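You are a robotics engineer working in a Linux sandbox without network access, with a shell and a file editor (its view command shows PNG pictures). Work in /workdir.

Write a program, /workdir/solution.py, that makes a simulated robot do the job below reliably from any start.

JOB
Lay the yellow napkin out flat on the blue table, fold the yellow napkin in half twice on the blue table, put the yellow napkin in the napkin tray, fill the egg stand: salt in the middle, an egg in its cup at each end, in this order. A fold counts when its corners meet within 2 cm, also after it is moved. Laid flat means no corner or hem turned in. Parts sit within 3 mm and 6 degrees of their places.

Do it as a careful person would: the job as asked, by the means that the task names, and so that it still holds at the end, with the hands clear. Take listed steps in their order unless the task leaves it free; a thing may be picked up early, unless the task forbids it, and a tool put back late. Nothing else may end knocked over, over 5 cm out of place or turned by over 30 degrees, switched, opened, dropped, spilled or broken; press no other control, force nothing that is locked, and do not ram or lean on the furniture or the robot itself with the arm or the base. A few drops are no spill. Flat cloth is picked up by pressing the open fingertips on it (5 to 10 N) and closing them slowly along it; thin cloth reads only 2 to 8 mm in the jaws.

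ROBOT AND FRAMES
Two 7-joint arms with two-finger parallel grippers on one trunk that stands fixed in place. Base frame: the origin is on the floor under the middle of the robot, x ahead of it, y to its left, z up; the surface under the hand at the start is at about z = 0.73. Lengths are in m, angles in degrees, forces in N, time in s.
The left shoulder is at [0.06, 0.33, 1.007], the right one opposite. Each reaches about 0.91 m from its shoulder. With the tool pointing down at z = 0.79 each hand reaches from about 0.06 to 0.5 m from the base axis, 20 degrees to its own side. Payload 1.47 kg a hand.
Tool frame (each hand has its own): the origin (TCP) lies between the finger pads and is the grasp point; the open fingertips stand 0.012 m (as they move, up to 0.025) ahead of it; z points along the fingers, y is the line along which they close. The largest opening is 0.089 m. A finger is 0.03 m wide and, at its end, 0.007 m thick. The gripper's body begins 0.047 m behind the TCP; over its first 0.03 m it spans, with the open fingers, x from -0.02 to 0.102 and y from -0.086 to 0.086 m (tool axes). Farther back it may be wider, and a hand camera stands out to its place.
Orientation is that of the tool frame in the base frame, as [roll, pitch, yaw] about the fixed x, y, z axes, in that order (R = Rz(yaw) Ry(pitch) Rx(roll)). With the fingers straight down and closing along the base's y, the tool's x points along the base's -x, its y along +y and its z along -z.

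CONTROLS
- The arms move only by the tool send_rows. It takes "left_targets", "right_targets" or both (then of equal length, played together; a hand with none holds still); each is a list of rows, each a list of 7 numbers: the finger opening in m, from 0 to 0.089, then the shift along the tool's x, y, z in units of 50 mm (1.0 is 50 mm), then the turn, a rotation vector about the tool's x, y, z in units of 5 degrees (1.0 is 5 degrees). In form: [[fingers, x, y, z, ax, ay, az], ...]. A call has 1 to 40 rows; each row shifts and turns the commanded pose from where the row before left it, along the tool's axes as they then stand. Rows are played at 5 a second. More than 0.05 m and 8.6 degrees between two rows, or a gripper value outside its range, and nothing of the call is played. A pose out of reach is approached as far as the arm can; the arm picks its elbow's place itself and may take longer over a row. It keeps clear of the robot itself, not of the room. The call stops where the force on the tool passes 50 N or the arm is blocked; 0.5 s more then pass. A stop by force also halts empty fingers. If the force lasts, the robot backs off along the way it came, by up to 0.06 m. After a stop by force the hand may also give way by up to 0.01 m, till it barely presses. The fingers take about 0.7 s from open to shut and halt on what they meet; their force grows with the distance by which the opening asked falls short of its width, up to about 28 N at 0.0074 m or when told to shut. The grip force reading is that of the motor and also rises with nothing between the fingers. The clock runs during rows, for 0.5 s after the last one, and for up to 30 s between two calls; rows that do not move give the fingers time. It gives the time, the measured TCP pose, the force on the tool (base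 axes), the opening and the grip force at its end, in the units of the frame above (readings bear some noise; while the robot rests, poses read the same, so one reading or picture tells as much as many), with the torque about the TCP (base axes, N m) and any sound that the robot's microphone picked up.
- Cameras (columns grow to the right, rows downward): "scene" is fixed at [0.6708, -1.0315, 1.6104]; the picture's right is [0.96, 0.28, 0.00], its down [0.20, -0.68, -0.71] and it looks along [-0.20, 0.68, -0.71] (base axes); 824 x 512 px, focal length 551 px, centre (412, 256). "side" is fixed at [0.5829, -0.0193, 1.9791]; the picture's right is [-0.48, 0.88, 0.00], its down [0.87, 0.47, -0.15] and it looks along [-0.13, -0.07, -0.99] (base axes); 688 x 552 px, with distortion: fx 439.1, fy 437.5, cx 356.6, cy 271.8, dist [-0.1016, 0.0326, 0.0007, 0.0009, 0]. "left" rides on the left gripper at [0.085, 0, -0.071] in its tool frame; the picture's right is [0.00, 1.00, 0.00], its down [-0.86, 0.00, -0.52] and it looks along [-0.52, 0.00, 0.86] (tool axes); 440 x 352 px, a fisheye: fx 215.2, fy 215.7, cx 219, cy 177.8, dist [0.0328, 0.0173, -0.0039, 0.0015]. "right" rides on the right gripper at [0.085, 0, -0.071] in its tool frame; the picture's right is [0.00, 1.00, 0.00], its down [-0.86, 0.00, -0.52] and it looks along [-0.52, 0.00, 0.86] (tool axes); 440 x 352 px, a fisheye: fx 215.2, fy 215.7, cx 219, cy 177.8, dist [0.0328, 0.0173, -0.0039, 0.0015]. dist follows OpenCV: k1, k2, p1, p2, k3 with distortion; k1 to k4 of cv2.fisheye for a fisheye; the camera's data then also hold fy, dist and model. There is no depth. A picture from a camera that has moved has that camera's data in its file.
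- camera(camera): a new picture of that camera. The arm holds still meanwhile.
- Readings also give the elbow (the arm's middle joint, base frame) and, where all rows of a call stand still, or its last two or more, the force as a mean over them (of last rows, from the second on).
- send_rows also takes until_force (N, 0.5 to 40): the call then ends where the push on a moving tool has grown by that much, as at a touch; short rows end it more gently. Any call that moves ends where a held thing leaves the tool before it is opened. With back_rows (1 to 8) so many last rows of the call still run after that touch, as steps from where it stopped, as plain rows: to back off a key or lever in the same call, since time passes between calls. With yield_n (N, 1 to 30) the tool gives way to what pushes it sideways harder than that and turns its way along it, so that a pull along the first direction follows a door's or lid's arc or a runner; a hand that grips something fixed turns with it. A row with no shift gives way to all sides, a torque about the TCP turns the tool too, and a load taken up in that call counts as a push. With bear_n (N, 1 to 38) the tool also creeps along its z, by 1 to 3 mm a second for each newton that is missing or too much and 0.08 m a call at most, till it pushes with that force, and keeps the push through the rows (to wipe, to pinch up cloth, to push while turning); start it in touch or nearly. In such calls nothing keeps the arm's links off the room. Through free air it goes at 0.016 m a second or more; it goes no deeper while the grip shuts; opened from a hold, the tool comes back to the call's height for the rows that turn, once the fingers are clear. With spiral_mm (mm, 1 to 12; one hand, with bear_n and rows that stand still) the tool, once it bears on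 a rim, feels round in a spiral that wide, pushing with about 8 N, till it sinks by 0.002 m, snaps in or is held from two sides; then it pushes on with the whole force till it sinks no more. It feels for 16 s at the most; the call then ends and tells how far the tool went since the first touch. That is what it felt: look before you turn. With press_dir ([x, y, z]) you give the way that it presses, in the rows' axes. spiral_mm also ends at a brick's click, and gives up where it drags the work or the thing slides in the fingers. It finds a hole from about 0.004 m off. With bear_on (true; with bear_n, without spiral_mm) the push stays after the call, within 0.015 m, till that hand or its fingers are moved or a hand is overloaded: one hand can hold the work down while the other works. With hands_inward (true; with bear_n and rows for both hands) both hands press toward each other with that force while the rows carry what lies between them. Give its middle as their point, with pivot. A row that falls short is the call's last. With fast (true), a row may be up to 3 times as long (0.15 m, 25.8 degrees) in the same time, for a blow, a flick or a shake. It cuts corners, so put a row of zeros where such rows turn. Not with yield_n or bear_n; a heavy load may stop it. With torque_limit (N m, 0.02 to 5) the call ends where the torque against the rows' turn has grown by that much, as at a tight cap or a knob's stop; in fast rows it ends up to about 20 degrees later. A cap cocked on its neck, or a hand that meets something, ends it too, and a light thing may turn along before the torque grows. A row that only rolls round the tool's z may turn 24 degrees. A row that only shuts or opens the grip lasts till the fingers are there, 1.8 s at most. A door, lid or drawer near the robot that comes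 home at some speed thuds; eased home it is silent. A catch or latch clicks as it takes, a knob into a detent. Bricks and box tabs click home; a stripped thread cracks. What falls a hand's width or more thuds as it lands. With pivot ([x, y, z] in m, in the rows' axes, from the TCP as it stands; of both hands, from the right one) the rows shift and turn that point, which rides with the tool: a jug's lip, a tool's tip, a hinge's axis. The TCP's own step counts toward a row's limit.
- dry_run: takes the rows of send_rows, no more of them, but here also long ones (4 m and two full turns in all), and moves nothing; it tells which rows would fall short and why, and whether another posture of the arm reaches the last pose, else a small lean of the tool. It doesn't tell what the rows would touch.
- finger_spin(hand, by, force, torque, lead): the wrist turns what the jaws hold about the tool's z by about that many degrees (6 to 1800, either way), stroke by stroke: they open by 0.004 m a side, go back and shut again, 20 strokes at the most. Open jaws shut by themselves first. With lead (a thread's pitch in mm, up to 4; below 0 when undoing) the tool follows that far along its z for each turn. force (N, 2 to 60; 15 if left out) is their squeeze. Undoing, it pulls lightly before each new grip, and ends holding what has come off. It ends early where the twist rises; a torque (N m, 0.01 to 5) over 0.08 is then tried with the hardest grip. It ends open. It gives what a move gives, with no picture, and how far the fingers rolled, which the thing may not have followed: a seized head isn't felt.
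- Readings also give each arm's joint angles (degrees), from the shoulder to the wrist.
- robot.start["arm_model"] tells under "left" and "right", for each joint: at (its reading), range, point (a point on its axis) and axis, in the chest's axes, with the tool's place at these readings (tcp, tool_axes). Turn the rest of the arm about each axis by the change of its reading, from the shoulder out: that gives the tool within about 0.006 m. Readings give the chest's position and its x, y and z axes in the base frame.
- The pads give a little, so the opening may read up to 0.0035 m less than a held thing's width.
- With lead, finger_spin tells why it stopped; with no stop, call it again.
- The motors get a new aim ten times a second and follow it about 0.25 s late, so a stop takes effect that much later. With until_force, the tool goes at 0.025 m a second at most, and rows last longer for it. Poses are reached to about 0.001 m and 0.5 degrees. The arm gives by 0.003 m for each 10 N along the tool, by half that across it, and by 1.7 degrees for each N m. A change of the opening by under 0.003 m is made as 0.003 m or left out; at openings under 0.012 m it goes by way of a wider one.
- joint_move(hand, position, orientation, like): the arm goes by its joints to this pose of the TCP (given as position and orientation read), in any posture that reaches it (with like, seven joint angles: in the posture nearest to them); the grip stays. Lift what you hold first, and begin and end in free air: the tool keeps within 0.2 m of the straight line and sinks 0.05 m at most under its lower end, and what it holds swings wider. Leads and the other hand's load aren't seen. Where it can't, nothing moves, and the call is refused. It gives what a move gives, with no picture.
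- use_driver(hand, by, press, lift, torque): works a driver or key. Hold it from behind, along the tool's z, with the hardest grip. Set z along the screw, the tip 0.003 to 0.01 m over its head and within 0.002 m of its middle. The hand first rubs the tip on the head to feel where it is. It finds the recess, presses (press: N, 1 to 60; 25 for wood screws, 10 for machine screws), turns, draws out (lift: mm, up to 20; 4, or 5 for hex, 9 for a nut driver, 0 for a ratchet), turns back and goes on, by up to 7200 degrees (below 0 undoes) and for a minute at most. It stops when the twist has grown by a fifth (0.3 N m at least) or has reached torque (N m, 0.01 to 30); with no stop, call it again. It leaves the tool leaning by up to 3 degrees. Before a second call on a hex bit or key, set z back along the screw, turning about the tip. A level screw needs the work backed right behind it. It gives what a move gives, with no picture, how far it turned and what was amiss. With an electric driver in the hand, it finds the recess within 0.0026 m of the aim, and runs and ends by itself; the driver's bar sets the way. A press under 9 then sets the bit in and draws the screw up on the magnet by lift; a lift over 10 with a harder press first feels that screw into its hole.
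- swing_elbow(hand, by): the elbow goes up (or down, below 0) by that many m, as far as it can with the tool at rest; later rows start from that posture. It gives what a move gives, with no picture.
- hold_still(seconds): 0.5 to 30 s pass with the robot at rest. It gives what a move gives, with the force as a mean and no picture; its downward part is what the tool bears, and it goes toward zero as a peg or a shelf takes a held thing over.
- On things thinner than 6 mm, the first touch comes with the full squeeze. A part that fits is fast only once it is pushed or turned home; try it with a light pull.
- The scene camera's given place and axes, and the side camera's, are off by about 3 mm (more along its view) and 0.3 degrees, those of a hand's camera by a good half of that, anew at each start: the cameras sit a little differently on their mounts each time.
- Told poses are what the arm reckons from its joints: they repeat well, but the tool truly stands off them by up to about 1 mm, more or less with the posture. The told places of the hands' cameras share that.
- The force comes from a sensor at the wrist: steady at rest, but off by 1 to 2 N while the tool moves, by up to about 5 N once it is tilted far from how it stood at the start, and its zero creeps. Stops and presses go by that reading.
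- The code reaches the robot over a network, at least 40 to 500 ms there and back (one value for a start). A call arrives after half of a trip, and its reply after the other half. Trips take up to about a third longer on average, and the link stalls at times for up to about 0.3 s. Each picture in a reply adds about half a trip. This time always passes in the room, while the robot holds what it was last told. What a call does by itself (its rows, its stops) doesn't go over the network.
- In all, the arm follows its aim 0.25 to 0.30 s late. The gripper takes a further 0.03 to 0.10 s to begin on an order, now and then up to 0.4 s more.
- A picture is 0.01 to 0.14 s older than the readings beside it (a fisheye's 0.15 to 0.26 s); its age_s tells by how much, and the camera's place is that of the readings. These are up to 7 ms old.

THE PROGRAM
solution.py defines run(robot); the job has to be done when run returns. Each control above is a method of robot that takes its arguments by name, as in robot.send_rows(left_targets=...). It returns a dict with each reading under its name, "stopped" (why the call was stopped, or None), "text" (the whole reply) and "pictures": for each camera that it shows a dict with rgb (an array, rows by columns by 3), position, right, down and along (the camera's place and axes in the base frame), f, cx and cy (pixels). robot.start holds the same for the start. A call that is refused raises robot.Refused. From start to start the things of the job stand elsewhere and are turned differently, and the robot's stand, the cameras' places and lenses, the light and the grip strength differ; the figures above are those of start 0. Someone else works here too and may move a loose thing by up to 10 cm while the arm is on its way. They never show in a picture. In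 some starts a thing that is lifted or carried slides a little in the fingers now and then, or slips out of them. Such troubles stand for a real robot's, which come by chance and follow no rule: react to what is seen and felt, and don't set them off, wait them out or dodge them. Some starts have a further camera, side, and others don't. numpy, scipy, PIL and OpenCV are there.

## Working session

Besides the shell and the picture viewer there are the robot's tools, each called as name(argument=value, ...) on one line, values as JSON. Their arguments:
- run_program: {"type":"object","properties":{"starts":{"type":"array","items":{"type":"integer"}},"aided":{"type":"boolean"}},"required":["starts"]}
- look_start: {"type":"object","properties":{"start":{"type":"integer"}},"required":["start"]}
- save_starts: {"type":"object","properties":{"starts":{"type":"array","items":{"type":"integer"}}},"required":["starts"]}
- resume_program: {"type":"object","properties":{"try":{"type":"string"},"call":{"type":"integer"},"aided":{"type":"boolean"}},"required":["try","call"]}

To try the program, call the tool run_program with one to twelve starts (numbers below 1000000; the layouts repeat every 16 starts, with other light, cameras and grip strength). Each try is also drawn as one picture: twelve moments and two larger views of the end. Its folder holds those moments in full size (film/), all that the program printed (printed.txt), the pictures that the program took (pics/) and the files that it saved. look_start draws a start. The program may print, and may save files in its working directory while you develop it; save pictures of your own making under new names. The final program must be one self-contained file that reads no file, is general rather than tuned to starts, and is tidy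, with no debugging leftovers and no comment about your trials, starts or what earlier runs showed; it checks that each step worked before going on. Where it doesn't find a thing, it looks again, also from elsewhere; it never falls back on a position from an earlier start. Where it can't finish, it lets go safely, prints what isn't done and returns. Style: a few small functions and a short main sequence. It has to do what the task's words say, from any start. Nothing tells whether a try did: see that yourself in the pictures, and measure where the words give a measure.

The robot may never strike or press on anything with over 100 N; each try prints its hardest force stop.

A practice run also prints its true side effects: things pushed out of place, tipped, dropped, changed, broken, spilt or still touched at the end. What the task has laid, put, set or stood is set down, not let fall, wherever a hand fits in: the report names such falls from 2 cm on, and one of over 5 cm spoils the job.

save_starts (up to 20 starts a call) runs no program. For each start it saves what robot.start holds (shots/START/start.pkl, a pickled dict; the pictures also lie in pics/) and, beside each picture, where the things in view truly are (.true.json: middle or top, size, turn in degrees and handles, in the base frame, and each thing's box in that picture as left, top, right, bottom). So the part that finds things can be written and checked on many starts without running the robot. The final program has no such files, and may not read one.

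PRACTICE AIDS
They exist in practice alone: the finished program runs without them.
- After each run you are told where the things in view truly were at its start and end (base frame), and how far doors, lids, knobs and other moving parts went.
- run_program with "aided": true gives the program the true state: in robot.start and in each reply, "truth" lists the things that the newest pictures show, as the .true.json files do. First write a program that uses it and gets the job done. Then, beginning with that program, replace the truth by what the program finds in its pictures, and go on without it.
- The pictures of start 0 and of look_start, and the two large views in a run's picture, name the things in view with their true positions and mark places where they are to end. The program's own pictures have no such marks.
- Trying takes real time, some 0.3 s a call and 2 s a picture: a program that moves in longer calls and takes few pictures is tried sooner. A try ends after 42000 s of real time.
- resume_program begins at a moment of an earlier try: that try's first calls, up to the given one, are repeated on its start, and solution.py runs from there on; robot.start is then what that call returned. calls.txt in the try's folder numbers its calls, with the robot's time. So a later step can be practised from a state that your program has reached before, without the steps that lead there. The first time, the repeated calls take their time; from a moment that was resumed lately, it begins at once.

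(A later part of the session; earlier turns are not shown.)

run_program(starts=[80,81,82,83,84,85,86,89,90,91,94,95], aided=true)

```text
start 80: the program ran to its end; ended at 510 s after 261 calls; force stops 0; side effects: none; picture: runs/048_start80/film.png
truly, at the start (base frame, m): yellow napkin middle [0.49, -0.238, 0.754], its own corners [[0.557, -0.243, 0.731], [0.5, -0.328, 0.733], [0.451, -0.306, 0.731], [0.51, -0.154, 0.731]], 19% lying open; blue table top [0.551, -0.215, 0.73], turned -90.0 degrees; tray top [0.43, -0.536, 0.736], turned -84.0 degrees; egg cup middle [0.474, 0.206, 0.753], turned -118.0 degrees; boiled egg middle [0.346, 0.148, 0.762], turned -98.0 degrees; egg cup middle [0.442, -0.053, 0.753], turned 177.0 degrees; boiled egg middle [0.454, 0.088, 0.758], turned -89.0 degrees; salt shaker middle [0.361, -0.058, 0.76], turned 162.0 degrees; pulp egg holder middle [0.341, 0.111, 0.74], turned -98.0 degrees; napkin tray middle [0.43, -0.536, 0.744], turned -84.0 degrees; egg stand middle [0.565, 0.12, 0.74], turned -90.0 degrees; radio tuning knob middle [0.599, 0.531, 0.956], turned to 0.0 degrees (shut 0.0, open 270.0)
truly, at the end (base frame, m): yellow napkin middle [0.434, -0.54, 0.739], its own corners [[0.498, -0.459, 0.747], [0.504, -0.451, 0.749], [0.513, -0.454, 0.737], [0.497, -0.463, 0.752]], 26% lying open; blue table top [0.551, -0.215, 0.73], turned -90.0 degrees; tray top [0.43, -0.536, 0.736], turned -84.0 degrees; egg cup middle [0.474, 0.206, 0.753], turned -118.0 degrees; boiled egg middle [0.346, 0.148, 0.762], turned -98.0 degrees; egg cup middle [0.663, 0.068, 0.753], turned 176.0 degrees; boiled egg middle [0.454, 0.088, 0.758], turned -89.0 degrees; salt shaker middle [0.363, 0.238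, 0.76], turned 117.0 degrees; napkin tray middle [0.43, -0.536, 0.744], turned -84.0 degrees
truly, parts that move: radio tuning knob turns from 0 (shut) to 270 (open) degrees: 0 at the start, 0 to 0 on the way, 0 at the end; radio volume knob turns from 0 (shut) to 270 (open) degrees: 0 at the start, 0 to 0 on the way, 0 at the end; terrace window handle turns from 0 (shut) to 90 (open) degrees: 0 at the start, 0 to 0 on the way, 0 at the end; coaster drawer slides from 0 (shut) to 328 (open) mm: 0 at the start, 0 to 0 on the way, 0 at the end

start 81: the program ran to its end; ended at 584 s after 314 calls; force stops 0; side effects: none; picture: runs/048_start81/film.png
truly, at the start (base frame, m): yellow napkin middle [0.66, -0.182, 0.751], its own corners [[0.703, -0.204, 0.731], [0.646, -0.265, 0.731], [0.611, -0.209, 0.768], [0.715, -0.07, 0.731]], 21% lying open; blue table top [0.651, -0.165, 0.73], turned -90.0 degrees; tray top [0.56, -0.497, 0.736], turned -75.0 degrees; egg cup middle [0.543, 0.257, 0.753], turned 40.0 degrees; boiled egg middle [0.379, 0.292, 0.75], turned -137.0 degrees; egg cup middle [0.585, 0.114, 0.753], turned -8.0 degrees; boiled egg middle [0.453, 0.145, 0.762], turned -89.0 degrees; salt shaker middle [0.634, 0.031, 0.76], turned 63.0 degrees; pulp egg holder middle [0.453, 0.182, 0.74], turned -89.0 degrees; egg stand middle [0.665, 0.17, 0.74], turned -90.0 degrees; radio tuning knob middle [0.699, 0.581, 0.956], turned to 0.0 degrees (shut 0.0, open 270.0)
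truly, at the end (base frame, m): yellow napkin middle [0.562, -0.498, 0.739], its own corners [[0.628, -0.411, 0.741], [0.629, -0.409, 0.739], [0.605, -0.393, 0.744], [0.616, -0.402, 0.737]], 27% lying open; blue table top [0.651, -0.165, 0.73], turned -90.0 degrees; tray top [0.56, -0.497, 0.736], turned -75.0 degrees; egg cup middle [0.666, 0.234, 0.764], turned -7.0 degrees; boiled egg middle [0.666, 0.235, 0.793], turned 90.0 degrees; egg cup middle [0.666, 0.106, 0.764], turned -84.0 degrees; boiled egg middle [0.666, 0.105, 0.793], turned -134.0 degrees; salt shaker middle [0.666, 0.169, 0.771], turned 62.0 degrees; egg stand middle [0.665, 0.17, 0.74], turned -90.0 degrees; pulp egg holder middle [0.453, 0.182, 0.74], turned -89.0 degrees; radio tuning knob middle [0.699, 0.581, 0.956], turned to 0.0 degrees (shut 0.0, open 270.0); napkin tray middle [0.56, -0.497, 0.744], turned -75.0 degrees; coaster drawer middle [0.56, 0.625, 0.775], slid to 0.0 (shut 0.0, open 0.328)
truly, parts that move: radio tuning knob turns from 0 (shut) to 270 (open) degrees: 0 at the start, 0 to 0 on the way, 0 at the end; terrace window handle turns from 0 (shut) to 90 (open) degrees: 0 at the start, 0 to 0 on the way, 0 at the end; radio volume knob turns from 0 (shut) to 270 (open) degrees: 0 at the start, 0 to 0 on the way, 0 at the end; coaster drawer slides from 0 (shut) to 328 (open) mm: 0 at the start, 0 to 0 on the way, 0 at the end

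start 82: the program ran to its end; ended at 607 s after 315 calls; force stops 0; side effects: none; picture: runs/048_start82/film.png
truly, at the start (base frame, m): yellow napkin middle [0.553, -0.116, 0.75], its own corners [[0.618, -0.109, 0.731], [0.605, -0.201, 0.731], [0.535, -0.185, 0.731], [0.562, -0.022, 0.731]], 18% lying open; blue table top [0.601, -0.115, 0.73], turned -90.0 degrees; tray top [0.604, -0.388, 0.736], turned -91.0 degrees; egg cup middle [0.508, 0.334, 0.753], turned 92.0 degrees; boiled egg middle [0.319, 0.29, 0.758], turned 144.0 degrees; egg cup middle [0.511, 0.165, 0.753], turned 174.0 degrees; boiled egg middle [0.382, -0.007, 0.758], turned -58.0 degrees; salt shaker middle [0.348, 0.071, 0.76], turned -87.0 degrees; pulp egg holder middle [0.4, 0.22, 0.74], turned -90.0 degrees; egg stand middle [0.615, 0.22, 0.74], turned -90.0 degrees; napkin tray middle [0.604, -0.388, 0.744], turned -91.0 degrees
truly, at the end (base frame, m): yellow napkin middle [0.605, -0.388, 0.739], its own corners [[0.537, -0.317, 0.745], [0.527, -0.319, 0.738], [0.533, -0.296, 0.742], [0.532, -0.295, 0.741]], 27% lying open; blue table top [0.601, -0.115, 0.73], turned -90.0 degrees; tray top [0.604, -0.388, 0.736], turned -91.0 degrees; egg cup middle [0.615, 0.283, 0.764], turned 91.0 degrees; boiled egg middle [0.615, 0.284, 0.793], turned 98.0 degrees; egg cup middle [0.615, 0.156, 0.764], turned 129.0 degrees; boiled egg middle [0.615, 0.156, 0.793], turned -103.0 degrees; salt shaker middle [0.615, 0.22, 0.771], turned -134.0 degrees; egg stand middle [0.615, 0.22, 0.74], turned -90.0 degrees; pulp egg holder middle [0.4, 0.22, 0.74], turned -90.0 degrees; radio tuning knob middle [0.649, 0.631, 0.956], turned to 0.0 degrees (shut 0.0,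 open 270.0); napkin tray middle [0.604, -0.388, 0.744], turned -91.0 degrees; coaster drawer middle [0.51, 0.675, 0.775], slid to 0.0 (shut 0.0, open 0.328); radio volume knob middle [0.649, 0.678, 0.956], turned to 0.0 degrees (shut 0.0, open 270.0)
truly, parts that move: radio tuning knob turns from 0 (shut) to 270 (open) degrees: 0 at the start, 0 to 0 on the way, 0 at the end; radio volume knob turns from 0 (shut) to 270 (open) degrees: 0 at the start, 0 to 0 on the way, 0 at the end; coaster drawer slides from 0 (shut) to 328 (open) mm: 0 at the start, 0 to 0 on the way, 0 at the end

start 83: the program ran to its end; ended at 576 s after 321 calls; force stops 0; side effects: none; picture: runs/048_start83/film.png
truly, at the start (base frame, m): yellow napkin middle [0.527, -0.234, 0.749], its own corners [[0.6, -0.239, 0.731], [0.586, -0.324, 0.734], [0.511, -0.295, 0.731], [0.529, -0.136, 0.731]], 23% lying open; blue table top [0.601, -0.215, 0.73], turned -90.0 degrees; tray top [0.605, -0.517, 0.736], turned -95.0 degrees; egg cup middle [0.522, 0.105, 0.753], turned -3.0 degrees; boiled egg middle [0.345, 0.152, 0.758], turned 54.0 degrees; egg cup middle [0.594, -0.033, 0.753], turned 9.0 degrees; boiled egg middle [0.422, -0.063, 0.758], turned -116.0 degrees; salt shaker middle [0.435, 0.258, 0.76], turned 151.0 degrees; napkin tray middle [0.605, -0.517, 0.744], turned -95.0 degrees; pulp egg holder middle [0.4, 0.12, 0.74], turned -90.0 degrees; egg stand middle [0.615, 0.12, 0.74], turned -90.0 degrees
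truly, at the end (base frame, m): yellow napkin middle [0.604, -0.528, 0.739], its own corners [[0.525, -0.439, 0.74], [0.541, -0.469, 0.74], [0.525, -0.46, 0.739], [0.518, -0.446, 0.746]], 26% lying open; blue table top [0.601, -0.215, 0.73], turned -90.0 degrees; tray top [0.605, -0.517, 0.736], turned -95.0 degrees; egg cup middle [0.615, 0.057, 0.764], turned -50.0 degrees; boiled egg middle [0.616, 0.185, 0.793], turned -37.0 degrees; egg cup middle [0.616, 0.184, 0.764], turned -21.0 degrees; boiled egg middle [0.615, 0.057, 0.793], turned -163.0 degrees; salt shaker middle [0.615, 0.12, 0.771], turned 150.0 degrees; egg stand middle [0.615, 0.12, 0.74], turned -90.0 degrees; pulp egg holder middle [0.401, 0.121, 0.74], turned -90.0 degrees; radio tuning knob middle [0.649, 0.531, 0.956], turned to 0.0 degrees (shut 0.0, open 270.0); coaster drawer middle [0.51, 0.575, 0.775], slid to 0.0 (shut 0.0, open 0.328); napkin tray middle [0.605, -0.517, 0.744], turned -95.0 degrees; radio volume knob middle [0.649, 0.578, 0.956], turned to 0.0 degrees (shut 0.0, open 270.0)
truly, parts that move: radio tuning knob turns from 0 (shut) to 270 (open) degrees: 0 at the start, 0 to 0 on the way, 0 at the end; terrace window handle turns from 0 (shut) to 90 (open) degrees: 0 at the start, 0 to 0 on the way, 0 at the end; radio volume knob turns from 0 (shut) to 270 (open) degrees: 0 at the start, 0 to 0 on the way, 0 at the end; coaster drawer slides from 0 (shut) to 328 (open) mm: 0 at the start, 0 to 0 on the way, 0 at the end

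start 84: the program ran to its end; ended at 13 s after 11 calls; force stops 0; side effects: none; picture: runs/048_start84/film.png
truly, at the start (base frame, m): yellow napkin middle [0.632, -0.195, 0.751], its own corners [[0.671, -0.238, 0.731], [0.616, -0.306, 0.732], [0.579, -0.185, 0.731], [0.68, -0.11, 0.731]], 18% lying open; blue table top [0.701, -0.165, 0.73], turned -90.0 degrees; tray top [0.714, -0.423, 0.736], turned -76.0 degrees; egg cup middle [0.56, 0.301, 0.753], turned -84.0 degrees; boiled egg middle [0.482, 0.296, 0.758], turned -25.0 degrees; egg cup middle [0.555, 0.047, 0.753], turned -51.0 degrees; boiled egg middle [0.476, -0.036, 0.758], turned 89.0 degrees; salt shaker middle [0.631, 0.272, 0.76], turned -178.0 degrees; pulp egg holder middle [0.5, 0.17, 0.74], turned -90.0 degrees; egg stand middle [0.715, 0.17, 0.74], turned -90.0 degrees; napkin tray middle [0.714, -0.423, 0.744], turned -76.0 degrees; radio tuning knob middle [0.749, 0.581, 0.956], turned to 0.0 degrees (shut 0.0, open 270.0)
truly, at the end (base frame, m): yellow napkin middle [0.632, -0.195, 0.751], its own corners [[0.671, -0.238, 0.731], [0.616, -0.306, 0.732], [0.579, -0.185, 0.731], [0.68, -0.11, 0.731]], 18% lying open; blue table top [0.701, -0.165, 0.73], turned -90.0 degrees; tray top [0.714, -0.423, 0.736], turned -76.0 degrees; egg cup middle [0.56, 0.301, 0.753], turned -84.0 degrees; boiled egg middle [0.482, 0.296, 0.758], turned -25.0 degrees; egg cup middle [0.555, 0.047, 0.753], turned -51.0 degrees; boiled egg middle [0.476, -0.036, 0.758], turned 89.0 degrees; salt shaker middle [0.631, 0.272, 0.76], turned -178.0 degrees; napkin tray middle [0.714, -0.423, 0.744], turned -76.0 degrees; pulp egg holder middle [0.5, 0.17, 0.74], turned -90.0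 degrees; egg stand middle [0.715, 0.17, 0.74], turned -90.0 degrees; terrace window handle middle [0.924, -0.478, 1.349], turned to 0.0 degrees (shut 0.0, open 90.0)
truly, parts that move: radio tuning knob turns from 0 (shut) to 270 (open) degrees: 0 at the start, 0 to 0 on the way, 0 at the end; terrace window handle turns from 0 (shut) to 90 (open) degrees: 0 at the start, 0 to 0 on the way, 0 at the end

start 85: the program ran to its end; ended at 234 s after 127 calls; force stops 0; side effects: none; picture: runs/048_start85/film.png
truly, at the start (base frame, m): yellow napkin middle [0.441, -0.096, 0.751], its own corners [[0.516, -0.093, 0.731], [0.486, -0.185, 0.731], [0.426, -0.164, 0.731], [0.433, 0.032, 0.731]], 21% lying open; blue table top [0.551, -0.115, 0.73], turned -90.0 degrees; tray top [0.452, -0.366, 0.736], turned -117.0 degrees; egg cup middle [0.427, 0.334, 0.753], turned -97.0 degrees; boiled egg middle [0.326, 0.326, 0.758], turned 25.0 degrees; egg cup middle [0.352, 0.103, 0.753], turned 173.0 degrees; boiled egg middle [0.328, 0.242, 0.75], turned -71.0 degrees; salt shaker middle [0.49, 0.053, 0.76], turned 147.0 degrees; pulp egg holder middle [0.419, 0.221, 0.74], turned -97.0 degrees; egg stand middle [0.565, 0.22, 0.74], turned -90.0 degrees; napkin tray middle [0.452, -0.366, 0.744], turned -117.0 degrees
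truly, at the end (base frame, m): yellow napkin middle [0.386, -0.016, 0.732], its own corners [[0.31, -0.181, 0.737], [0.306, 0.146, 0.736], [0.319, 0.138, 0.751], [0.31, -0.172, 0.742]], 50% lying open; blue table top [0.551, -0.115, 0.73], turned -90.0 degrees; tray top [0.452, -0.366, 0.736], turned -117.0 degrees; egg cup middle [0.427, 0.334, 0.753], turned -97.0 degrees; boiled egg middle [0.326, 0.326, 0.758], turned 25.0 degrees; egg cup middle [0.662, 0.198, 0.753], turned 179.0 degrees; boiled egg middle [0.328, 0.242, 0.75], turned -71.0 degrees; salt shaker middle [0.662, 0.288, 0.76], turned 145.0 degrees; pulp egg holder middle [0.419, 0.221, 0.74], turned -97.0 degrees; egg stand middle [0.565, 0.22, 0.74], turned -90.0 degrees; radio tuning knob middle [0.599, 0.631, 0.956], turned to 0.0 degrees (shut 0.0, open 270.0)
truly, parts that move: terrace window handle turns from 0 (shut) to 90 (open) degrees: 0 at the start, 0 to 0 on the way, 0 at the end; radio tuning knob turns from 0 (shut) to 270 (open) degrees: 0 at the start, 0 to 0 on the way, 0 at the end; radio volume knob turns from 0 (shut) to 270 (open) degrees: 0 at the start, 0 to 0 on the way, 0 at the end; coaster drawer slides from 0 (shut) to 328 (open) mm: 0 at the start, 0 to 0 on the way, 0 at the end

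start 86: the program ran to its end; ended at 638 s after 365 calls; force stops 0; side effects: none; picture: runs/048_start86/film.png
truly, at the start (base frame, m): yellow napkin middle [0.556, -0.181, 0.75], its own corners [[0.624, -0.173, 0.731], [0.601, -0.263, 0.732], [0.532, -0.254, 0.731], [0.546, -0.066, 0.731]], 20% lying open; blue table top [0.651, -0.165, 0.73], turned -90.0 degrees; tray top [0.561, -0.405, 0.736], turned -103.0 degrees; egg cup middle [0.574, 0.233, 0.753], turned 139.0 degrees; boiled egg middle [0.41, 0.282, 0.758], turned 96.0 degrees; egg cup middle [0.478, -0.049, 0.753], turned -149.0 degrees; boiled egg middle [0.414, 0.047, 0.758], turned 69.0 degrees; salt shaker middle [0.477, 0.06, 0.76], turned 47.0 degrees; napkin tray middle [0.561, -0.405, 0.744], turned -103.0 degrees; pulp egg holder middle [0.45, 0.17, 0.74], turned -90.0 degrees; egg stand middle [0.665, 0.17, 0.74], turned -90.0 degrees
truly, at the end (base frame, m): yellow napkin middle [0.566, -0.406, 0.739], its own corners [[0.52, -0.318, 0.754], [0.507, -0.314, 0.738], [0.494, -0.317, 0.737], [0.512, -0.309, 0.744]], 27% lying open; blue table top [0.651, -0.165, 0.73], turned -90.0 degrees; tray top [0.561, -0.405, 0.736], turned -103.0 degrees; egg cup middle [0.666, 0.106, 0.764], turned -94.0 degrees; boiled egg middle [0.665, 0.235, 0.793], turned 90.0 degrees; egg cup middle [0.665, 0.234, 0.764], turned 163.0 degrees; boiled egg middle [0.667, 0.107, 0.793], turned -7.0 degrees; salt shaker middle [0.666, 0.17, 0.771], turned 18.0 degrees; egg stand middle [0.665, 0.17, 0.74], turned -90.0 degrees; pulp egg holder middle [0.45, 0.17, 0.74], turned -90.0 degrees; napkin tray middle [0.561, -0.405, 0.744], turned -103.0 degrees; radio tuning knob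 middle [0.699, 0.581, 0.956], turned to 0.0 degrees (shut 0.0, open 270.0); coaster drawer middle [0.56, 0.625, 0.775], slid to 0.0 (shut 0.0, open 0.328); radio volume knob middle [0.699, 0.628, 0.956], turned to 0.0 degrees (shut 0.0, open 270.0)
truly, parts that move: radio tuning knob turns from 0 (shut) to 270 (open) degrees: 0 at the start, 0 to 0 on the way, 0 at the end; radio volume knob turns from 0 (shut) to 270 (open) degrees: 0 at the start, 0 to 0 on the way, 0 at the end; coaster drawer slides from 0 (shut) to 328 (open) mm: 0 at the start, 0 to 0 on the way, 0 at the end

start 89: the program ran to its end; ended at 441 s after 264 calls; force stops 0; side effects: none; picture: runs/048_start89/film.png
truly, at the start (base frame, m): yellow napkin middle [0.486, -0.138, 0.75], its own corners [[0.554, -0.137, 0.731], [0.532, -0.216, 0.733], [0.44, -0.202, 0.731], [0.505, -0.026, 0.731]], 22% lying open; blue table top [0.601, -0.115, 0.73], turned -90.0 degrees; tray top [0.574, -0.366, 0.736], turned -89.0 degrees; egg cup middle [0.488, 0.297, 0.753], turned 72.0 degrees; boiled egg middle [0.393, 0.354, 0.758], turned -148.0 degrees; egg cup middle [0.494, 0.21, 0.753], turned -99.0 degrees; boiled egg middle [0.383, 0.188, 0.762], turned -90.0 degrees; salt shaker middle [0.476, 0.026, 0.76], turned 126.0 degrees; pulp egg holder middle [0.383, 0.225, 0.74], turned -90.0 degrees; egg stand middle [0.615, 0.22, 0.74], turned -90.0 degrees; napkin tray middle [0.574, -0.366, 0.744], turned -89.0 degrees
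truly, at the end (base frame, m): yellow napkin middle [0.578, -0.371, 0.739], its own corners [[0.505, -0.283, 0.745], [0.515, -0.287, 0.744], [0.505, -0.287, 0.737], [0.504, -0.293, 0.739]], 26% lying open; blue table top [0.601, -0.115, 0.73], turned -90.0 degrees; tray top [0.574, -0.366, 0.736], turned -89.0 degrees; egg cup middle [0.615, 0.283, 0.764], turned 26.0 degrees; boiled egg middle [0.616, 0.282, 0.793], turned -150.0 degrees; egg cup middle [0.615, 0.156, 0.764], turned -144.0 degrees; boiled egg middle [0.615, 0.155, 0.793], turned -132.0 degrees; salt shaker middle [0.615, 0.219, 0.771], turned 81.0 degrees; egg stand middle [0.615, 0.22, 0.74], turned -90.0 degrees; pulp egg holder middle [0.383, 0.225, 0.74], turned -90.0 degrees; radio tuning knob middle [0.649, 0.631, 0.956], turned to 0.0 degrees (shut 0.0, open 270.0); napkin tray middle [0.574, -0.366, 0.744], turned -89.0 degrees; coaster drawer middle [0.51, 0.675, 0.775], slid to 0.0 (shut 0.0, open 0.328); radio volume knob middle [0.649, 0.678, 0.956], turned to 0.0 degrees (shut 0.0, open 270.0)
truly, parts that move: terrace window handle turns from 0 (shut) to 90 (open) degrees: 0 at the start, 0 to 0 on the way, 0 at the end; radio tuning knob turns from 0 (shut) to 270 (open) degrees: 0 at the start, 0 to 0 on the way, 0 at the end; radio volume knob turns from 0 (shut) to 270 (open) degrees: 0 at the start, 0 to 0 on the way, 0 at the end; coaster drawer slides from 0 (shut) to 328 (open) mm: 0 at the start, 0 to 0 on the way, 0 at the end

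start 90: the program ran to its end; ended at 299 s after 177 calls; force stops 1, the hardest at 50 N; side effects: none; picture: runs/048_start90/film.png
truly, at the start (base frame, m): yellow napkin middle [0.613, -0.121, 0.754], its own corners [[0.644, -0.15, 0.731], [0.582, -0.214, 0.731], [0.576, -0.161, 0.757], [0.643, 0.006, 0.732]], 17% lying open; blue table top [0.651, -0.165, 0.73], turned -90.0 degrees; tray top [0.63, -0.507, 0.736], turned -95.0 degrees; egg cup middle [0.584, 0.235, 0.753], turned -3.0 degrees; boiled egg middle [0.5, 0.274, 0.758], turned -174.0 degrees; egg cup middle [0.589, 0.133, 0.753], turned 89.0 degrees; boiled egg middle [0.442, 0.044, 0.762], turned -106.0 degrees; salt shaker middle [0.464, 0.184, 0.76], turned -172.0 degrees; pulp egg holder middle [0.453, 0.08, 0.74], turned -106.0 degrees; egg stand middle [0.665, 0.17, 0.74], turned -90.0 degrees
truly, at the end (base frame, m): yellow napkin middle [0.476, -0.183, 0.726], its own corners [[0.355, -0.103, 0.673], [0.358, -0.117, 0.671], [0.636, -0.106, 0.731], [0.623, -0.1, 0.748]], 43% lying open; blue table top [0.651, -0.165, 0.73], turned -90.0 degrees; tray top [0.63, -0.507, 0.736], turned -95.0 degrees; egg cup middle [0.584, 0.235, 0.753], turned -3.0 degrees; boiled egg middle [0.5, 0.274, 0.758], turned -174.0 degrees; egg cup middle [0.589, 0.133, 0.753], turned 89.0 degrees; boiled egg middle [0.442, 0.044, 0.762], turned -106.0 degrees; salt shaker middle [0.464, 0.184, 0.76], turned -172.0 degrees; pulp egg holder middle [0.453, 0.08, 0.74], turned -106.0 degrees; egg stand middle [0.665, 0.17, 0.74], turned -90.0 degrees
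truly, parts that move: terrace window handle turns from 0 (shut) to 90 (open) degrees: 0 at the start, 0 to 0 on the way, 0 at the end; radio tuning knob turns from 0 (shut) to 270 (open) degrees: 0 at the start, 0 to 0 on the way, 0 at the end; radio volume knob turns from 0 (shut) to 270 (open) degrees: 0 at the start, 0 to 0 on the way, 0 at the end; coaster drawer slides from 0 (shut) to 328 (open) mm: 0 at the start, 0 to 0 on the way, 0 at the end

start 91: the program ran to its end; ended at 724 s after 340 calls; force stops 0; side effects: none; picture: runs/048_start91/film.png
truly, at the start (base frame, m): yellow napkin middle [0.586, -0.098, 0.75], its own corners [[0.643, -0.094, 0.731], [0.609, -0.175, 0.731], [0.544, -0.145, 0.731], [0.567, 0.007, 0.731]], 20% lying open; blue table top [0.651, -0.065, 0.73], turned -90.0 degrees; tray top [0.579, -0.403, 0.736], turned -88.0 degrees; egg cup middle [0.463, 0.395, 0.753], turned 86.0 degrees; boiled egg middle [0.392, 0.281, 0.758], turned 25.0 degrees; egg cup middle [0.656, 0.126, 0.753], turned -5.0 degrees; boiled egg middle [0.475, 0.134, 0.758], turned -78.0 degrees; salt shaker middle [0.571, 0.206, 0.76], turned -23.0 degrees; pulp egg holder middle [0.45, 0.27, 0.74], turned -90.0 degrees; napkin tray middle [0.579, -0.403, 0.744], turned -88.0 degrees; egg stand middle [0.665, 0.27, 0.74], turned -90.0 degrees; radio tuning knob middle [0.699, 0.681, 0.956], turned to 0.0 degrees (shut 0.0, open 270.0)
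truly, at the end (base frame, m): yellow napkin middle [0.573, -0.422, 0.74], its own corners [[0.486, -0.36, 0.739], [0.49, -0.353, 0.745], [0.482, -0.347, 0.738], [0.484, -0.361, 0.738]], 25% lying open; blue table top [0.651, -0.065, 0.73], turned -90.0 degrees; tray top [0.579, -0.403, 0.736], turned -88.0 degrees; egg cup middle [0.666, 0.334, 0.764], turned 87.0 degrees; boiled egg middle [0.667, 0.336, 0.793], turned -64.0 degrees; egg cup middle [0.665, 0.207, 0.764], turned 118.0 degrees; boiled egg middle [0.665, 0.208, 0.793], turned -127.0 degrees; salt shaker middle [0.666, 0.271, 0.771], turned -71.0 degrees; egg stand middle [0.665, 0.27, 0.74], turned -90.0 degrees; pulp egg holder middle [0.45, 0.27, 0.74], turned -90.0 degrees; radio tuning knob middle [0.699, 0.681, 0.956], turned to 0.0 degrees (shut 0.0, open 270.0); coaster drawer middle [0.56, 0.725, 0.775], slid to 0.0 (shut 0.0, open 0.328); napkin tray middle [0.579, -0.403, 0.744], turned -88.0 degrees; radio volume knob middle [0.699, 0.728, 0.956], turned to 0.0 degrees (shut 0.0, open 270.0)
truly, parts that move: radio tuning knob turns from 0 (shut) to 270 (open) degrees: 0 at the start, 0 to 0 on the way, 0 at the end; terrace window handle turns from 0 (shut) to 90 (open) degrees: 0 at the start, 0 to 0 on the way, 0 at the end; radio volume knob turns from 0 (shut) to 270 (open) degrees: 0 at the start, 0 to 0 on the way, 0 at the end; coaster drawer slides from 0 (shut) to 328 (open) mm: 0 at the start, 0 to 0 on the way, 0 at the end

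start 94: the program ran to its end; ended at 348 s after 199 calls; force stops 0; side effects: none; picture: runs/048_start94/film.png
truly, at the start (base frame, m): yellow napkin middle [0.603, -0.031, 0.75], its own corners [[0.679, -0.026, 0.731], [0.649, -0.123, 0.732], [0.597, -0.094, 0.731], [0.6, 0.096, 0.736]], 23% lying open; blue table top [0.651, -0.065, 0.73], turned -90.0 degrees; tray top [0.648, -0.396, 0.736], turned -66.0 degrees; egg cup middle [0.545, 0.346, 0.753], turned 40.0 degrees; boiled egg middle [0.435, 0.302, 0.762], turned -79.0 degrees; egg cup middle [0.546, 0.266, 0.753], turned 180.0 degrees; boiled egg middle [0.449, 0.229, 0.762], turned -79.0 degrees; salt shaker middle [0.412, 0.097, 0.76], turned 104.0 degrees; pulp egg holder middle [0.442, 0.266, 0.74], turned -79.0 degrees; napkin tray middle [0.648, -0.396, 0.744], turned -66.0 degrees; egg stand middle [0.665, 0.27, 0.74], turned -90.0 degrees
truly, at the end (base frame, m): yellow napkin middle [0.479, -0.039, 0.727], its own corners [[0.349, 0.048, 0.684], [0.366, 0.043, 0.683], [0.643, 0.035, 0.735], [0.621, 0.016, 0.744]], 44% lying open; blue table top [0.651, -0.065, 0.73], turned -90.0 degrees; tray top [0.649, -0.398, 0.736], turned -67.0 degrees; egg cup middle [0.545, 0.346, 0.753], turned 40.0 degrees; boiled egg middle [0.435, 0.302, 0.762], turned -79.0 degrees; egg cup middle [0.546, 0.266, 0.753], turned 180.0 degrees; boiled egg middle [0.449, 0.229, 0.762], turned -79.0 degrees; salt shaker middle [0.416, 0.387, 0.76], turned 59.0 degrees; pulp egg holder middle [0.442, 0.266, 0.74], turned -79.0 degrees; egg stand middle [0.665, 0.27, 0.74], turned -90.0 degrees
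truly, parts that move: terrace window handle turns from 0 (shut) to 90 (open) degrees: 0 at the start, 0 to 0 on the way, 0 at the end; radio tuning knob turns from 0 (shut) to 270 (open) degrees: 0 at the start, 0 to 0 on the way, 0 at the end; radio volume knob turns from 0 (shut) to 270 (open) degrees: 0 at the start, 0 to 0 on the way, 0 at the end; coaster drawer slides from 0 (shut) to 328 (open) mm: 0 at the start, 0 to 0 on the way, 0 at the end

start 95: the program ran to its end; ended at 578 s after 319 calls; force stops 0; side effects: none; picture: runs/048_start95/film.png
truly, at the start (base frame, m): yellow napkin middle [0.637, -0.146, 0.753], its own corners [[0.696, -0.152, 0.731], [0.639, -0.251, 0.731], [0.569, -0.185, 0.731], [0.654, -0.028, 0.731]], 17% lying open; tray top [0.654, -0.475, 0.736], turned -124.0 degrees; egg cup middle [0.565, 0.18, 0.753], turned -57.0 degrees; boiled egg middle [0.456, 0.262, 0.758], turned 104.0 degrees; egg cup middle [0.595, 0.029, 0.753], turned -93.0 degrees; boiled egg middle [0.465, 0.129, 0.762], turned -76.0 degrees; salt shaker middle [0.451, -0.056, 0.76], turned -99.0 degrees; pulp egg holder middle [0.456, 0.165, 0.74], turned -76.0 degrees; egg stand middle [0.665, 0.17, 0.74], turned -90.0 degrees; napkin tray middle [0.654, -0.475, 0.744], turned -124.0 degrees
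truly, at the end (base frame, m): yellow napkin middle [0.658, -0.477, 0.739], its own corners [[0.643, -0.363, 0.737], [0.624, -0.374, 0.745], [0.643, -0.365, 0.746], [0.641, -0.371, 0.752]], 26% lying open; blue table top [0.651, -0.165, 0.73], turned -90.0 degrees; tray top [0.654, -0.475, 0.736], turned -124.0 degrees; egg cup middle [0.665, 0.106, 0.764], turned -101.0 degrees; boiled egg middle [0.666, 0.234, 0.793], turned 103.0 degrees; egg cup middle [0.666, 0.233, 0.764], turned -92.0 degrees; boiled egg middle [0.665, 0.105, 0.793], turned -124.0 degrees; salt shaker middle [0.665, 0.17, 0.771], turned -144.0 degrees; egg stand middle [0.665, 0.17, 0.74], turned -90.0 degrees; pulp egg holder middle [0.456, 0.165, 0.74], turned -76.0 degrees; radio tuning knob middle [0.699, 0.581, 0.956], turned to 0.0 degrees (shut 0.0, open 270.0); coaster drawer middle [0.56, 0.625, 0.775], slid to 0.0 (shut 0.0, open 0.328); radio volume knob middle [0.699, 0.628, 0.956], turned to 0.0 degrees (shut 0.0, open 270.0); napkin tray middle [0.654, -0.475, 0.744], turned -124.0 degrees
truly, parts that move: terrace window handle turns from 0 (shut) to 90 (open) degrees: 0 at the start, 0 to 0 on the way, 0 at the end; radio tuning knob turns from 0 (shut) to 270 (open) degrees: 0 at the start, 0 to 0 on the way, 0 at the end; radio volume knob turns from 0 (shut) to 270 (open) degrees: 0 at the start, 0 to 0 on the way, 0 at the end; coaster drawer slides from 0 (shut) to 328 (open) mm: 0 at the start, 0 to 0 on the way, 0 at the end
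```

```bash
cd /workdir; for d in runs/048*; do echo "== $d"; grep -E "FLAT|HALF|QUARTER|TRUTH (released|close|stowed|in|end)|Failed|Error|STOP|SHORT|BLOCKED|SEAT" $d/log.txt | sed -E 's/own=.*//' | cut -c1-110 | tr '\n' '|' | sed 's/TRUTH //g; s/  */ /g'; echo; done
```

```text
== runs/048_start80
 35.9 STOP stopped in row 10 (left hand): the force on the tool changed by as much as was asked| 66.8 STOP stopped in row 9 (left hand): the force on the tool changed by as much as was asked| 77.1 SHORT {'left': [0.036, -0.031, -0.0], 'right': [0.016, -0.185, -0.016]} ['right hand out of reach, appr| 126.5 STOP stopped in row 6 (left hand): the force on the tool changed by as much as was asked| 164.4 STOP stopped in row 10 (right hand): the force on the tool changed by as much as was asked| 196.9 STOP stopped in row 4 (right hand): the force on the tool changed by as much as was asked| 304.4 FLAT| 354.6 released apart 330 | 357.3 HALF 0.006 [0.3348, 0.1639, 0.3392, 0.1679] [0.0014, 0.0041, 0.0023, 0.0022]| 431.1 released apart 19 | 434.4 QUARTER 0.004 [0.1702, 0.1721, 0.1722, 0.1687] [0.0022, 0.0025, 0.0025, 0.0014]| 438.6 close apart 19 | 502.0 stowed apart 24 | 508.4 in apart 24 |
== runs/048_start81
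 34.4 STOP stopped in row 10 (left hand): the force on the tool changed by as much as was asked| 88.6 STOP stopped in row 16 (left hand): the force on the tool changed by as much as was asked| 122.8 STOP stopped in row 3 (left hand): the force on the tool changed by as much as was asked| 209.0 STOP stopped in row 3 (right hand): the force on the tool changed by as much as was asked| 221.6 FLAT| 250.0 released apart 331 | 252.3 HALF 0.006 [0.3336, 0.1639, 0.3382, 0.1609] [0.0001, 0.0058, 0.002, 0.0032]| 315.6 SHORT {'left': [0.005, 0.015, -0.003], 'right': [0.001, -0.013, -0.001]} []| 317.7 released apart 32 | 320.5 QUARTER 0.019 [0.1677, 0.1704, 0.1769, 0.1816] [0.0032, 0.0054, 0.0005, 0.0187]| 324.1 close apart 32 | 381.6 stowed apart 29 | 399.4 in apart 29 | 430.9 STOP stopped in row 13 (left hand): the force on the tool changed by as much as was asked| 437.4 SEAT salt 0 True shaker[1,-1]z0.741t0| 459.4 STOP stopped in row 13 (left hand): the force on the tool changed by as much as was asked| 467.5 SEAT cup 1 True cup[1,-64]z0.741t0 shaker[1,-1]z0.741t0| 489.2 STOP stopped in row 13 (left hand): the force on the tool changed by as much as was asked| 495.9 SEAT cup 2 True cup[1,64]z0.741t0 cup[1,-64]z0.741t0 shaker[1,-1]z0.741t0| 519.5 STOP stopped in row 17 (left hand): the force on the tool changed by as much as was asked| 526.3 SEAT egg 1 True cup[1,64]z0.741t0 cup[1,-64]z0.741t0 egg[1,-65]z0.765t0 shaker[1,-1]z0.741t0| 550.1 STOP stopped in row 10 (left hand): the force on the tool changed by as much as was asked| 576.9 STOP stopped in row 16 (left hand): the force on the tool changed by as much as was asked| 583.4 SEAT egg 2 True cup[1,64]z0.741t0 egg[1,65]z0.765t0 cup[1,-64]z0.741t0 egg[1,-65]z0.765t0 shaker[1,-1]z| 583.4 end apart 29 |
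== runs/048_start82
 35.6 STOP stopped in row 15 (left hand): the force on the tool changed by as much as was asked| 65.0 STOP stopped in row 8 (left hand): the force on the tool changed by as much as was asked| 114.1 STOP stopped in row 14 (right hand): the force on the tool changed by as much as was asked| 146.5 STOP stopped in row 4 (left hand): the force on the tool changed by as much as was asked| 247.0 FLAT| 277.7 released apart 330 | 279.9 HALF 0.009 [0.1582, 0.338, 0.165, 0.3422] [0.0064, 0.0009, 0.0019, 0.0054]| 353.8 released apart 19 | 356.6 QUARTER 0.005 [0.1697, 0.1711, 0.168, 0.167] [0.0013, 0.005, 0.003, 0.0008]| 360.5 close apart 19 | 419.0 stowed apart 24 | 440.4 in apart 25 | 472.9 STOP stopped in row 13 (left hand): the force on the tool changed by as much as was asked| 479.6 SEAT salt 0 True shaker[0,0]z0.741t0| 502.2 STOP stopped in row 13 (left hand): the force on the tool changed by as much as was asked| 508.9 SEAT cup 1 True cup[0,-64]z0.741t0 shaker[0,0]z0.741t0| 533.2 STOP stopped in row 13 (left hand): the force on the tool changed by as much as was asked| 540.0 SEAT cup 2 True cup[0,63]z0.741t0 cup[0,-64]z0.741t0 shaker[0,0]z0.741t0| 565.8 STOP stopped in row 17 (left hand): the force on the tool changed by as much as was asked| 572.5 SEAT egg 1 True cup[0,63]z0.741t0 cup[0,-64]z0.741t0 egg[0,-64]z0.765t0 shaker[0,0]z0.741t0| 598.6 STOP stopped in row 17 (left hand): the force on the tool changed by as much as was asked| 606.1 SEAT egg 2 True cup[0,63]z0.741t0 egg[0,64]z0.765t0 cup[0,-64]z0.741t0 egg[0,-64]z0.765t0 shaker[0,0]z0| 606.1 end apart 25 |
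== runs/048_start83
 34.9 STOP stopped in row 16 (left hand): the force on the tool changed by as much as was asked| 64.3 STOP stopped in row 9 (left hand): the force on the tool changed by as much as was asked| 73.9 SHORT {'left': [0.077, -0.036, -0.001], 'right': [0.017, -0.194, -0.017]} ['right hand out of reach, ap| 118.5 STOP stopped in row 3 (left hand): the force on the tool changed by as much as was asked| 140.0 SHORT {'left': [-0.012, 0.064, 0.03], 'right': [-0.032, 0.019, 0.032]} ['left hand out of reach, approa| 168.6 STOP stopped in row 3 (left hand): the force on the tool changed by as much as was asked| 240.1 FLAT| 270.9 released apart 337 | 273.3 HALF 0.008 [0.3411, 0.1669, 0.341, 0.1671] [0.0022, 0.0015, 0.0031, 0.0024]| 345.4 released apart 28 | 348.3 QUARTER 0.006 [0.1738, 0.1687, 0.169, 0.1652] [0.0008, 0.006, 0.0034, 0.0021]| 352.1 close apart 28 | 405.1 stowed apart 34 | 411.6 in apart 34 | 445.8 STOP stopped in row 13 (left hand): the force on the tool changed by as much as was asked| 452.5 SEAT salt 0 True shaker[0,0]z0.741t0| 474.9 STOP stopped in row 13 (left hand): the force on the tool changed by as much as was asked| 481.4 SEAT cup 1 True cup[0,-63]z0.741t0 shaker[0,0]z0.741t0| 503.4 STOP stopped in row 13 (left hand): the force on the tool changed by as much as was asked| 510.1 SEAT cup 2 True cup[0,-63]z0.741t0 cup[1,64]z0.741t0 shaker[0,0]z0.741t0| 535.0 STOP stopped in row 18 (left hand): the force on the tool changed by as much as was asked| 542.2 SEAT egg 1 True cup[0,-63]z0.741t0 cup[1,64]z0.741t0 egg[0,-63]z0.765t0 shaker[0,0]z0.741t0| 567.2 STOP stopped in row 18 (left hand): the force on the tool changed by as much as was asked| 574.4 SEAT egg 2 True cup[0,-63]z0.741t0 egg[1,65]z0.765t0 cup[1,64]z0.741t0 egg[0,-63]z0.765t0 shaker[0,0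]z0| 574.4 end apart 34 |
== runs/048_start84
 12.4 SHORT {'left': [-0.064, 0.035, -0.0]} ['left hand out of reach, approached as far as the arm can: row 3| 12.4 self.survey(arms, {'left': SMALL, 'right': ['tray']}) ~~~~~~~~~~~^^^^^^^^^^^^^^^^^^^^^^^^^^^^^^|
== runs/048_start85
 32.6 STOP stopped in row 5 (left hand): the force on the tool changed by as much as was asked| 61.8 STOP stopped in row 7 (left hand): the force on the tool changed by as much as was asked| 203.1 FLAT| 230.9 released apart 327 | 233.2 HALF 0.030 [0.3262, 0.1642, 0.363, 0.172] [0.0035, 0.0046, 0.0038, 0.0239]| 233.2 QUARTER 0.195 [0.3262, 0.1642, 0.363, 0.172] [0.0035, 0.0046, 0.0038, 0.0239]| 233.2 stow(arms, table, patch, fold_napkin(arms, table, patch)) ~~~~~~~~~~~^|
== runs/048_start86
 29.4 STOP stopped in row 16 (left hand): the force on the tool changed by as much as was asked| 56.6 STOP stopped in row 9 (left hand): the force on the tool changed by as much as was asked| 81.8 STOP stopped in row 10 (left hand): the force on the tool changed by as much as was asked| 120.1 STOP stopped in row 2 (right hand): the held thing left the tool| 145.7 STOP stopped in row 12 (left hand): the force on the tool changed by as much as was asked| 173.8 STOP stopped in row 4 (right hand): the force on the tool changed by as much as was asked| 204.8 STOP stopped in row 2 (left hand): the force on the tool changed by as much as was asked| 215.2 FLAT| 239.9 released apart 335 | 241.8 HALF 0.008 [0.3307, 0.1545, 0.3323, 0.16] [0.0022, 0.0043, 0.0007, 0.0035]| 297.8 SHORT {'left': [0.006, 0.016, -0.003], 'right': [0.002, -0.014, -0.002]} []| 299.7 released apart 31 | 302.1 QUARTER 0.021 [0.1643, 0.1691, 0.1774, 0.1889] [0.0037, 0.0039, 0.0023, 0.0169]| 305.1 close apart 31 | 358.2 stowed apart 31 | 360.7 in apart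 31 | 390.0 STOP stopped in row 13 (left hand): the force on the tool changed by as much as was asked| 396.2 SEAT salt 0 True shaker[1,0]z0.741t0| 415.8 STOP stopped in row 9 (left hand): the force on the tool changed by as much as was asked| 418.1 STOP stopped in row 4 (left hand): the force on the tool changed by as much as was asked| 420.4 STOP stopped in row 3 (left hand): the force on the tool changed by as much as was asked| 422.8 STOP stopped in row 4 (left hand): the force on the tool changed by as much as was asked| 425.1 STOP stopped in row 4 (left hand): the force on the tool changed by as much as was asked| 427.3 STOP stopped in row 3 (left hand): the force on the tool changed by as much as was asked| 429.7 STOP stopped in row 3 (left hand): the force on the tool changed by as much as was asked| 437.1 STOP stopped in row 10 (left hand): the force on the tool changed by as much as was asked| 443.1 SEAT cup 1 False shaker[1,0]z0.741t0| 463.5 STOP stopped in row 12 (left hand): the held thing left the tool| 469.5 SEAT cup 1 False shaker[1,0]z0.741t0| 499.7 STOP stopped in row 9 (left hand): the force on the tool changed by as much as was asked| 522.4 STOP stopped in row 12 (left hand): the force on the tool changed by as much as was asked| 544.0 STOP stopped in row 13 (left hand): the force on the tool changed by as much as was asked| 550.4 SEAT cup 1 True cup[1,-64]z0.741t0 shaker[1,0]z0.741t0| 571.8 STOP stopped in row 13 (left hand): the force on the tool changed by as much as was asked| 578.0 SEAT cup 2 True cup[1,-64]z0.741t0 cup[0,64]z0.741t0 shaker[1,0]z0.741t0| 600.5 STOP stopped in row 18 (left hand): the force on the tool changed by as much as was asked| 606.9 SEAT egg 1 True cup[1,-64]z0.741t0 cup[0,64]z0.741t0 egg[2,-63]z0.765t0 shaker[1,0]z0.741t0|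 630.7 STOP stopped in row 16 (left hand): the force on the tool changed by as much as was asked| 637.5 SEAT egg 2 True cup[1,-64]z0.741t0 egg[0,65]z0.765t0 cup[0,64]z0.741t0 egg[2,-63]z0.765t0 shaker[1,0]z0| 637.5 end apart 31 |
== runs/048_start89
 32.7 STOP stopped in row 17 (left hand): the force on the tool changed by as much as was asked| 76.1 STOP stopped in row 7 (left hand): the force on the tool changed by as much as was asked| 102.7 STOP stopped in row 2 (right hand): the force on the tool changed by as much as was asked| 141.8 FLAT| 167.0 released apart 327 | 168.8 HALF 0.007 [0.328, 0.1585, 0.3393, 0.1559] [0.0035, 0.0003, 0.0065, 0.005]| 227.3 SHORT {'left': [0.003, 0.015, -0.003], 'right': [0.003, -0.009, -0.001]} []| 229.5 released apart 18 | 232.0 QUARTER 0.012 [0.171, 0.1551, 0.1713, 0.1797] [0.0061, 0.0019, 0.0009, 0.0041]| 235.1 close apart 18 | 285.6 stowed apart 13 | 291.7 in apart 13 | 321.2 STOP stopped in row 13 (left hand): the force on the tool changed by as much as was asked| 327.5 SEAT salt 0 True shaker[-1,-1]z0.741t0| 347.7 STOP stopped in row 13 (left hand): the force on the tool changed by as much as was asked| 354.2 SEAT cup 1 True cup[0,-64]z0.741t0 shaker[0,-1]z0.741t0| 374.1 STOP stopped in row 13 (left hand): the force on the tool changed by as much as was asked| 380.3 SEAT cup 2 True cup[0,63]z0.741t0 cup[0,-64]z0.741t0 shaker[0,-1]z0.741t0| 403.4 STOP stopped in row 17 (left hand): the force on the tool changed by as much as was asked| 409.8 SEAT egg 1 True cup[0,63]z0.741t0 cup[0,-64]z0.741t0 egg[0,-65]z0.765t0 shaker[0,-1]z0.741t0| 433.4 STOP stopped in row 17 (left hand): the force on the tool changed by as much as was asked| 440.2 SEAT egg 2 True cup[0,63]z0.741t0 egg[1,62]z0.765t0 cup[0,-64]z0.741t0 egg[0,-65]z0.765t0 shaker[0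,-1]z| 440.2 end apart 13 |
== runs/048_start90
 61.9 STOP stopped in row 12 (left hand): the force on the tool changed by as much as was asked| 88.3 STOP stopped in row 9 (left hand): the force on the tool passed its limit at 50 N (the readings are fro| 91.0 STOP stopped in row 10 (left hand): the force on the tool changed by as much as was asked| 192.3 FLAT| 233.9 released apart 334 | 235.9 HALF 0.007 [0.3327, 0.1602, 0.34, 0.1702] [0.0023, 0.0055, 0.0029, 0.0028]| 297.7 QUARTER 0.117 [0.1694, 0.2845, 0.1644, 0.2776] [0.003, 0.0039, 0.0017, 0.0066]| 297.7 stow(arms, table, patch, fold_napkin(arms, table, patch)) ~~~~~~~~~~~^|
== runs/048_start91
 36.4 STOP stopped in row 16 (left hand): the force on the tool changed by as much as was asked| 68.2 STOP stopped in row 9 (left hand): the force on the tool changed by as much as was asked| 122.9 STOP stopped in row 13 (right hand): the force on the tool changed by as much as was asked| 158.9 STOP stopped in row 3 (left hand): the force on the tool changed by as much as was asked| 242.8 FLAT| 277.2 released apart 329 | 279.9 HALF 0.010 [0.3371, 0.1508, 0.3412, 0.1626] [0.001, 0.0019, 0.0042, 0.0028]| 375.5 released apart 15 | 378.6 QUARTER 0.009 [0.1707, 0.1714, 0.1701, 0.1693] [0.0021, 0.0028, 0.0094, 0.0]| 383.0 close apart 15 | 444.8 stowed apart 14 | 448.1 in apart 14 | 482.1 STOP stopped in row 13 (left hand): the force on the tool changed by as much as was asked| 490.7 SEAT salt 0 True shaker[1,1]z0.741t0| 508.4 STOP stopped in row 6 (left hand): the held thing left the tool| 514.8 SEAT cup 1 False shaker[1,1]z0.741t0| 550.3 STOP stopped in row 9 (left hand): the force on the tool changed by as much as was asked| 575.9 STOP stopped in row 11 (left hand): the force on the tool changed by as much as was asked| 600.8 STOP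 stopped in row 13 (left hand): the force on the tool changed by as much as was asked| 607.8 SEAT cup 1 True cup[0,-63]z0.741t0 shaker[1,1]z0.741t0| 647.7 STOP stopped in row 13 (left hand): the force on the tool changed by as much as was asked| 654.5 SEAT cup 2 True cup[1,64]z0.741t0 cup[0,-63]z0.741t0 shaker[1,1]z0.741t0| 681.1 STOP stopped in row 17 (left hand): the force on the tool changed by as much as was asked| 688.6 SEAT egg 1 True cup[1,64]z0.741t0 cup[0,-63]z0.741t0 egg[0,-62]z0.765t0 shaker[1,1]z0.741t0| 715.3 STOP stopped in row 17 (left hand): the force on the tool changed by as much as was asked| 722.8 SEAT egg 2 True cup[1,64]z0.741t0 egg[2,66]z0.765t0 cup[0,-63]z0.741t0 egg[0,-62]z0.765t0 shaker[1,1]z0| 722.8 end apart 14 |
== runs/048_start94
 34.8 STOP stopped in row 9 (left hand): the force on the tool changed by as much as was asked| 91.3 STOP stopped in row 7 (right hand): the force on the tool changed by as much as was asked| 126.2 STOP stopped in row 2 (left hand): the force on the tool changed by as much as was asked (hand on the o| 152.7 STOP stopped in row 3 (left hand): the held thing left the tool| 178.4 STOP stopped in row 2 (left hand): the force on the tool changed by as much as was asked| 220.3 FLAT| 265.7 released apart 328 | 268.0 HALF 0.011 [0.1634, 0.344, 0.1679, 0.3395] [0.0066, 0.0039, 0.0029, 0.0035]| 347.0 QUARTER 0.123 [0.2788, 0.1649, 0.2912, 0.1704] [0.0005, 0.0014, 0.0004, 0.0097]| 347.0 stow(arms, table, patch, fold_napkin(arms, table, patch)) ~~~~~~~~~~~^|
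== runs/048_start95
 32.4 STOP stopped in row 10 (left hand): the force on the tool changed by as much as was asked| 59.3 STOP stopped in row 9 (left hand): the force on the tool changed by as much as was asked| 111.2 STOP stopped in row 12 (left hand): the force on the tool changed by as much as was asked| 143.2 STOP stopped in row 2 (left hand): the force on the tool changed by as much as was asked| 260.7 STOP stopped in row 3 (left hand): the force on the tool changed by as much as was asked| 272.7 FLAT| 299.0 released apart 334 | 301.9 HALF 0.010 [0.1689, 0.3426, 0.1611, 0.3394] [0.0013, 0.0049, 0.0057, 0.0046]| 361.9 SHORT {'left': [0.005, 0.014, -0.003], 'right': [0.004, -0.011, -0.001]} []| 363.9 released apart 26 | 366.4 QUARTER 0.017 [0.1705, 0.1688, 0.1767, 0.1846] [0.0029, 0.0052, 0.0012, 0.0094]| 369.9 close apart 26 | 423.3 stowed apart 23 | 425.6 in apart 23 | 456.6 STOP stopped in row 13 (left hand): the force on the tool changed by as much as was asked| 463.0 SEAT salt 0 True shaker[0,0]z0.741t0| 483.6 STOP stopped in row 13 (left hand): the force on the tool changed by as much as was asked| 489.9 SEAT cup 1 True cup[0,-64]z0.741t0 shaker[0,0]z0.741t0| 510.4 STOP stopped in row 13 (left hand): the force on the tool changed by as much as was asked| 516.7 SEAT cup 2 True cup[0,-64]z0.741t0 cup[1,63]z0.741t0 shaker[0,0]z0.741t0| 539.9 STOP stopped in row 18 (left hand): the force on the tool changed by as much as was asked| 546.4 SEAT egg 1 True cup[0,-64]z0.741t0 cup[1,63]z0.741t0 egg[0,-65]z0.765t0 shaker[0,0]z0.741t0| 570.7 STOP stopped in row 18 (left hand): the force on the tool changed by as much as was asked| 577.6 SEAT egg 2 True cup[0,-64]z0.741t0 egg[1,64]z0.765t0 cup[1,63]z0.741t0 egg[0,-65]z0.765t0 shaker[0,0]z0| 577.6 end apart 23 |
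```

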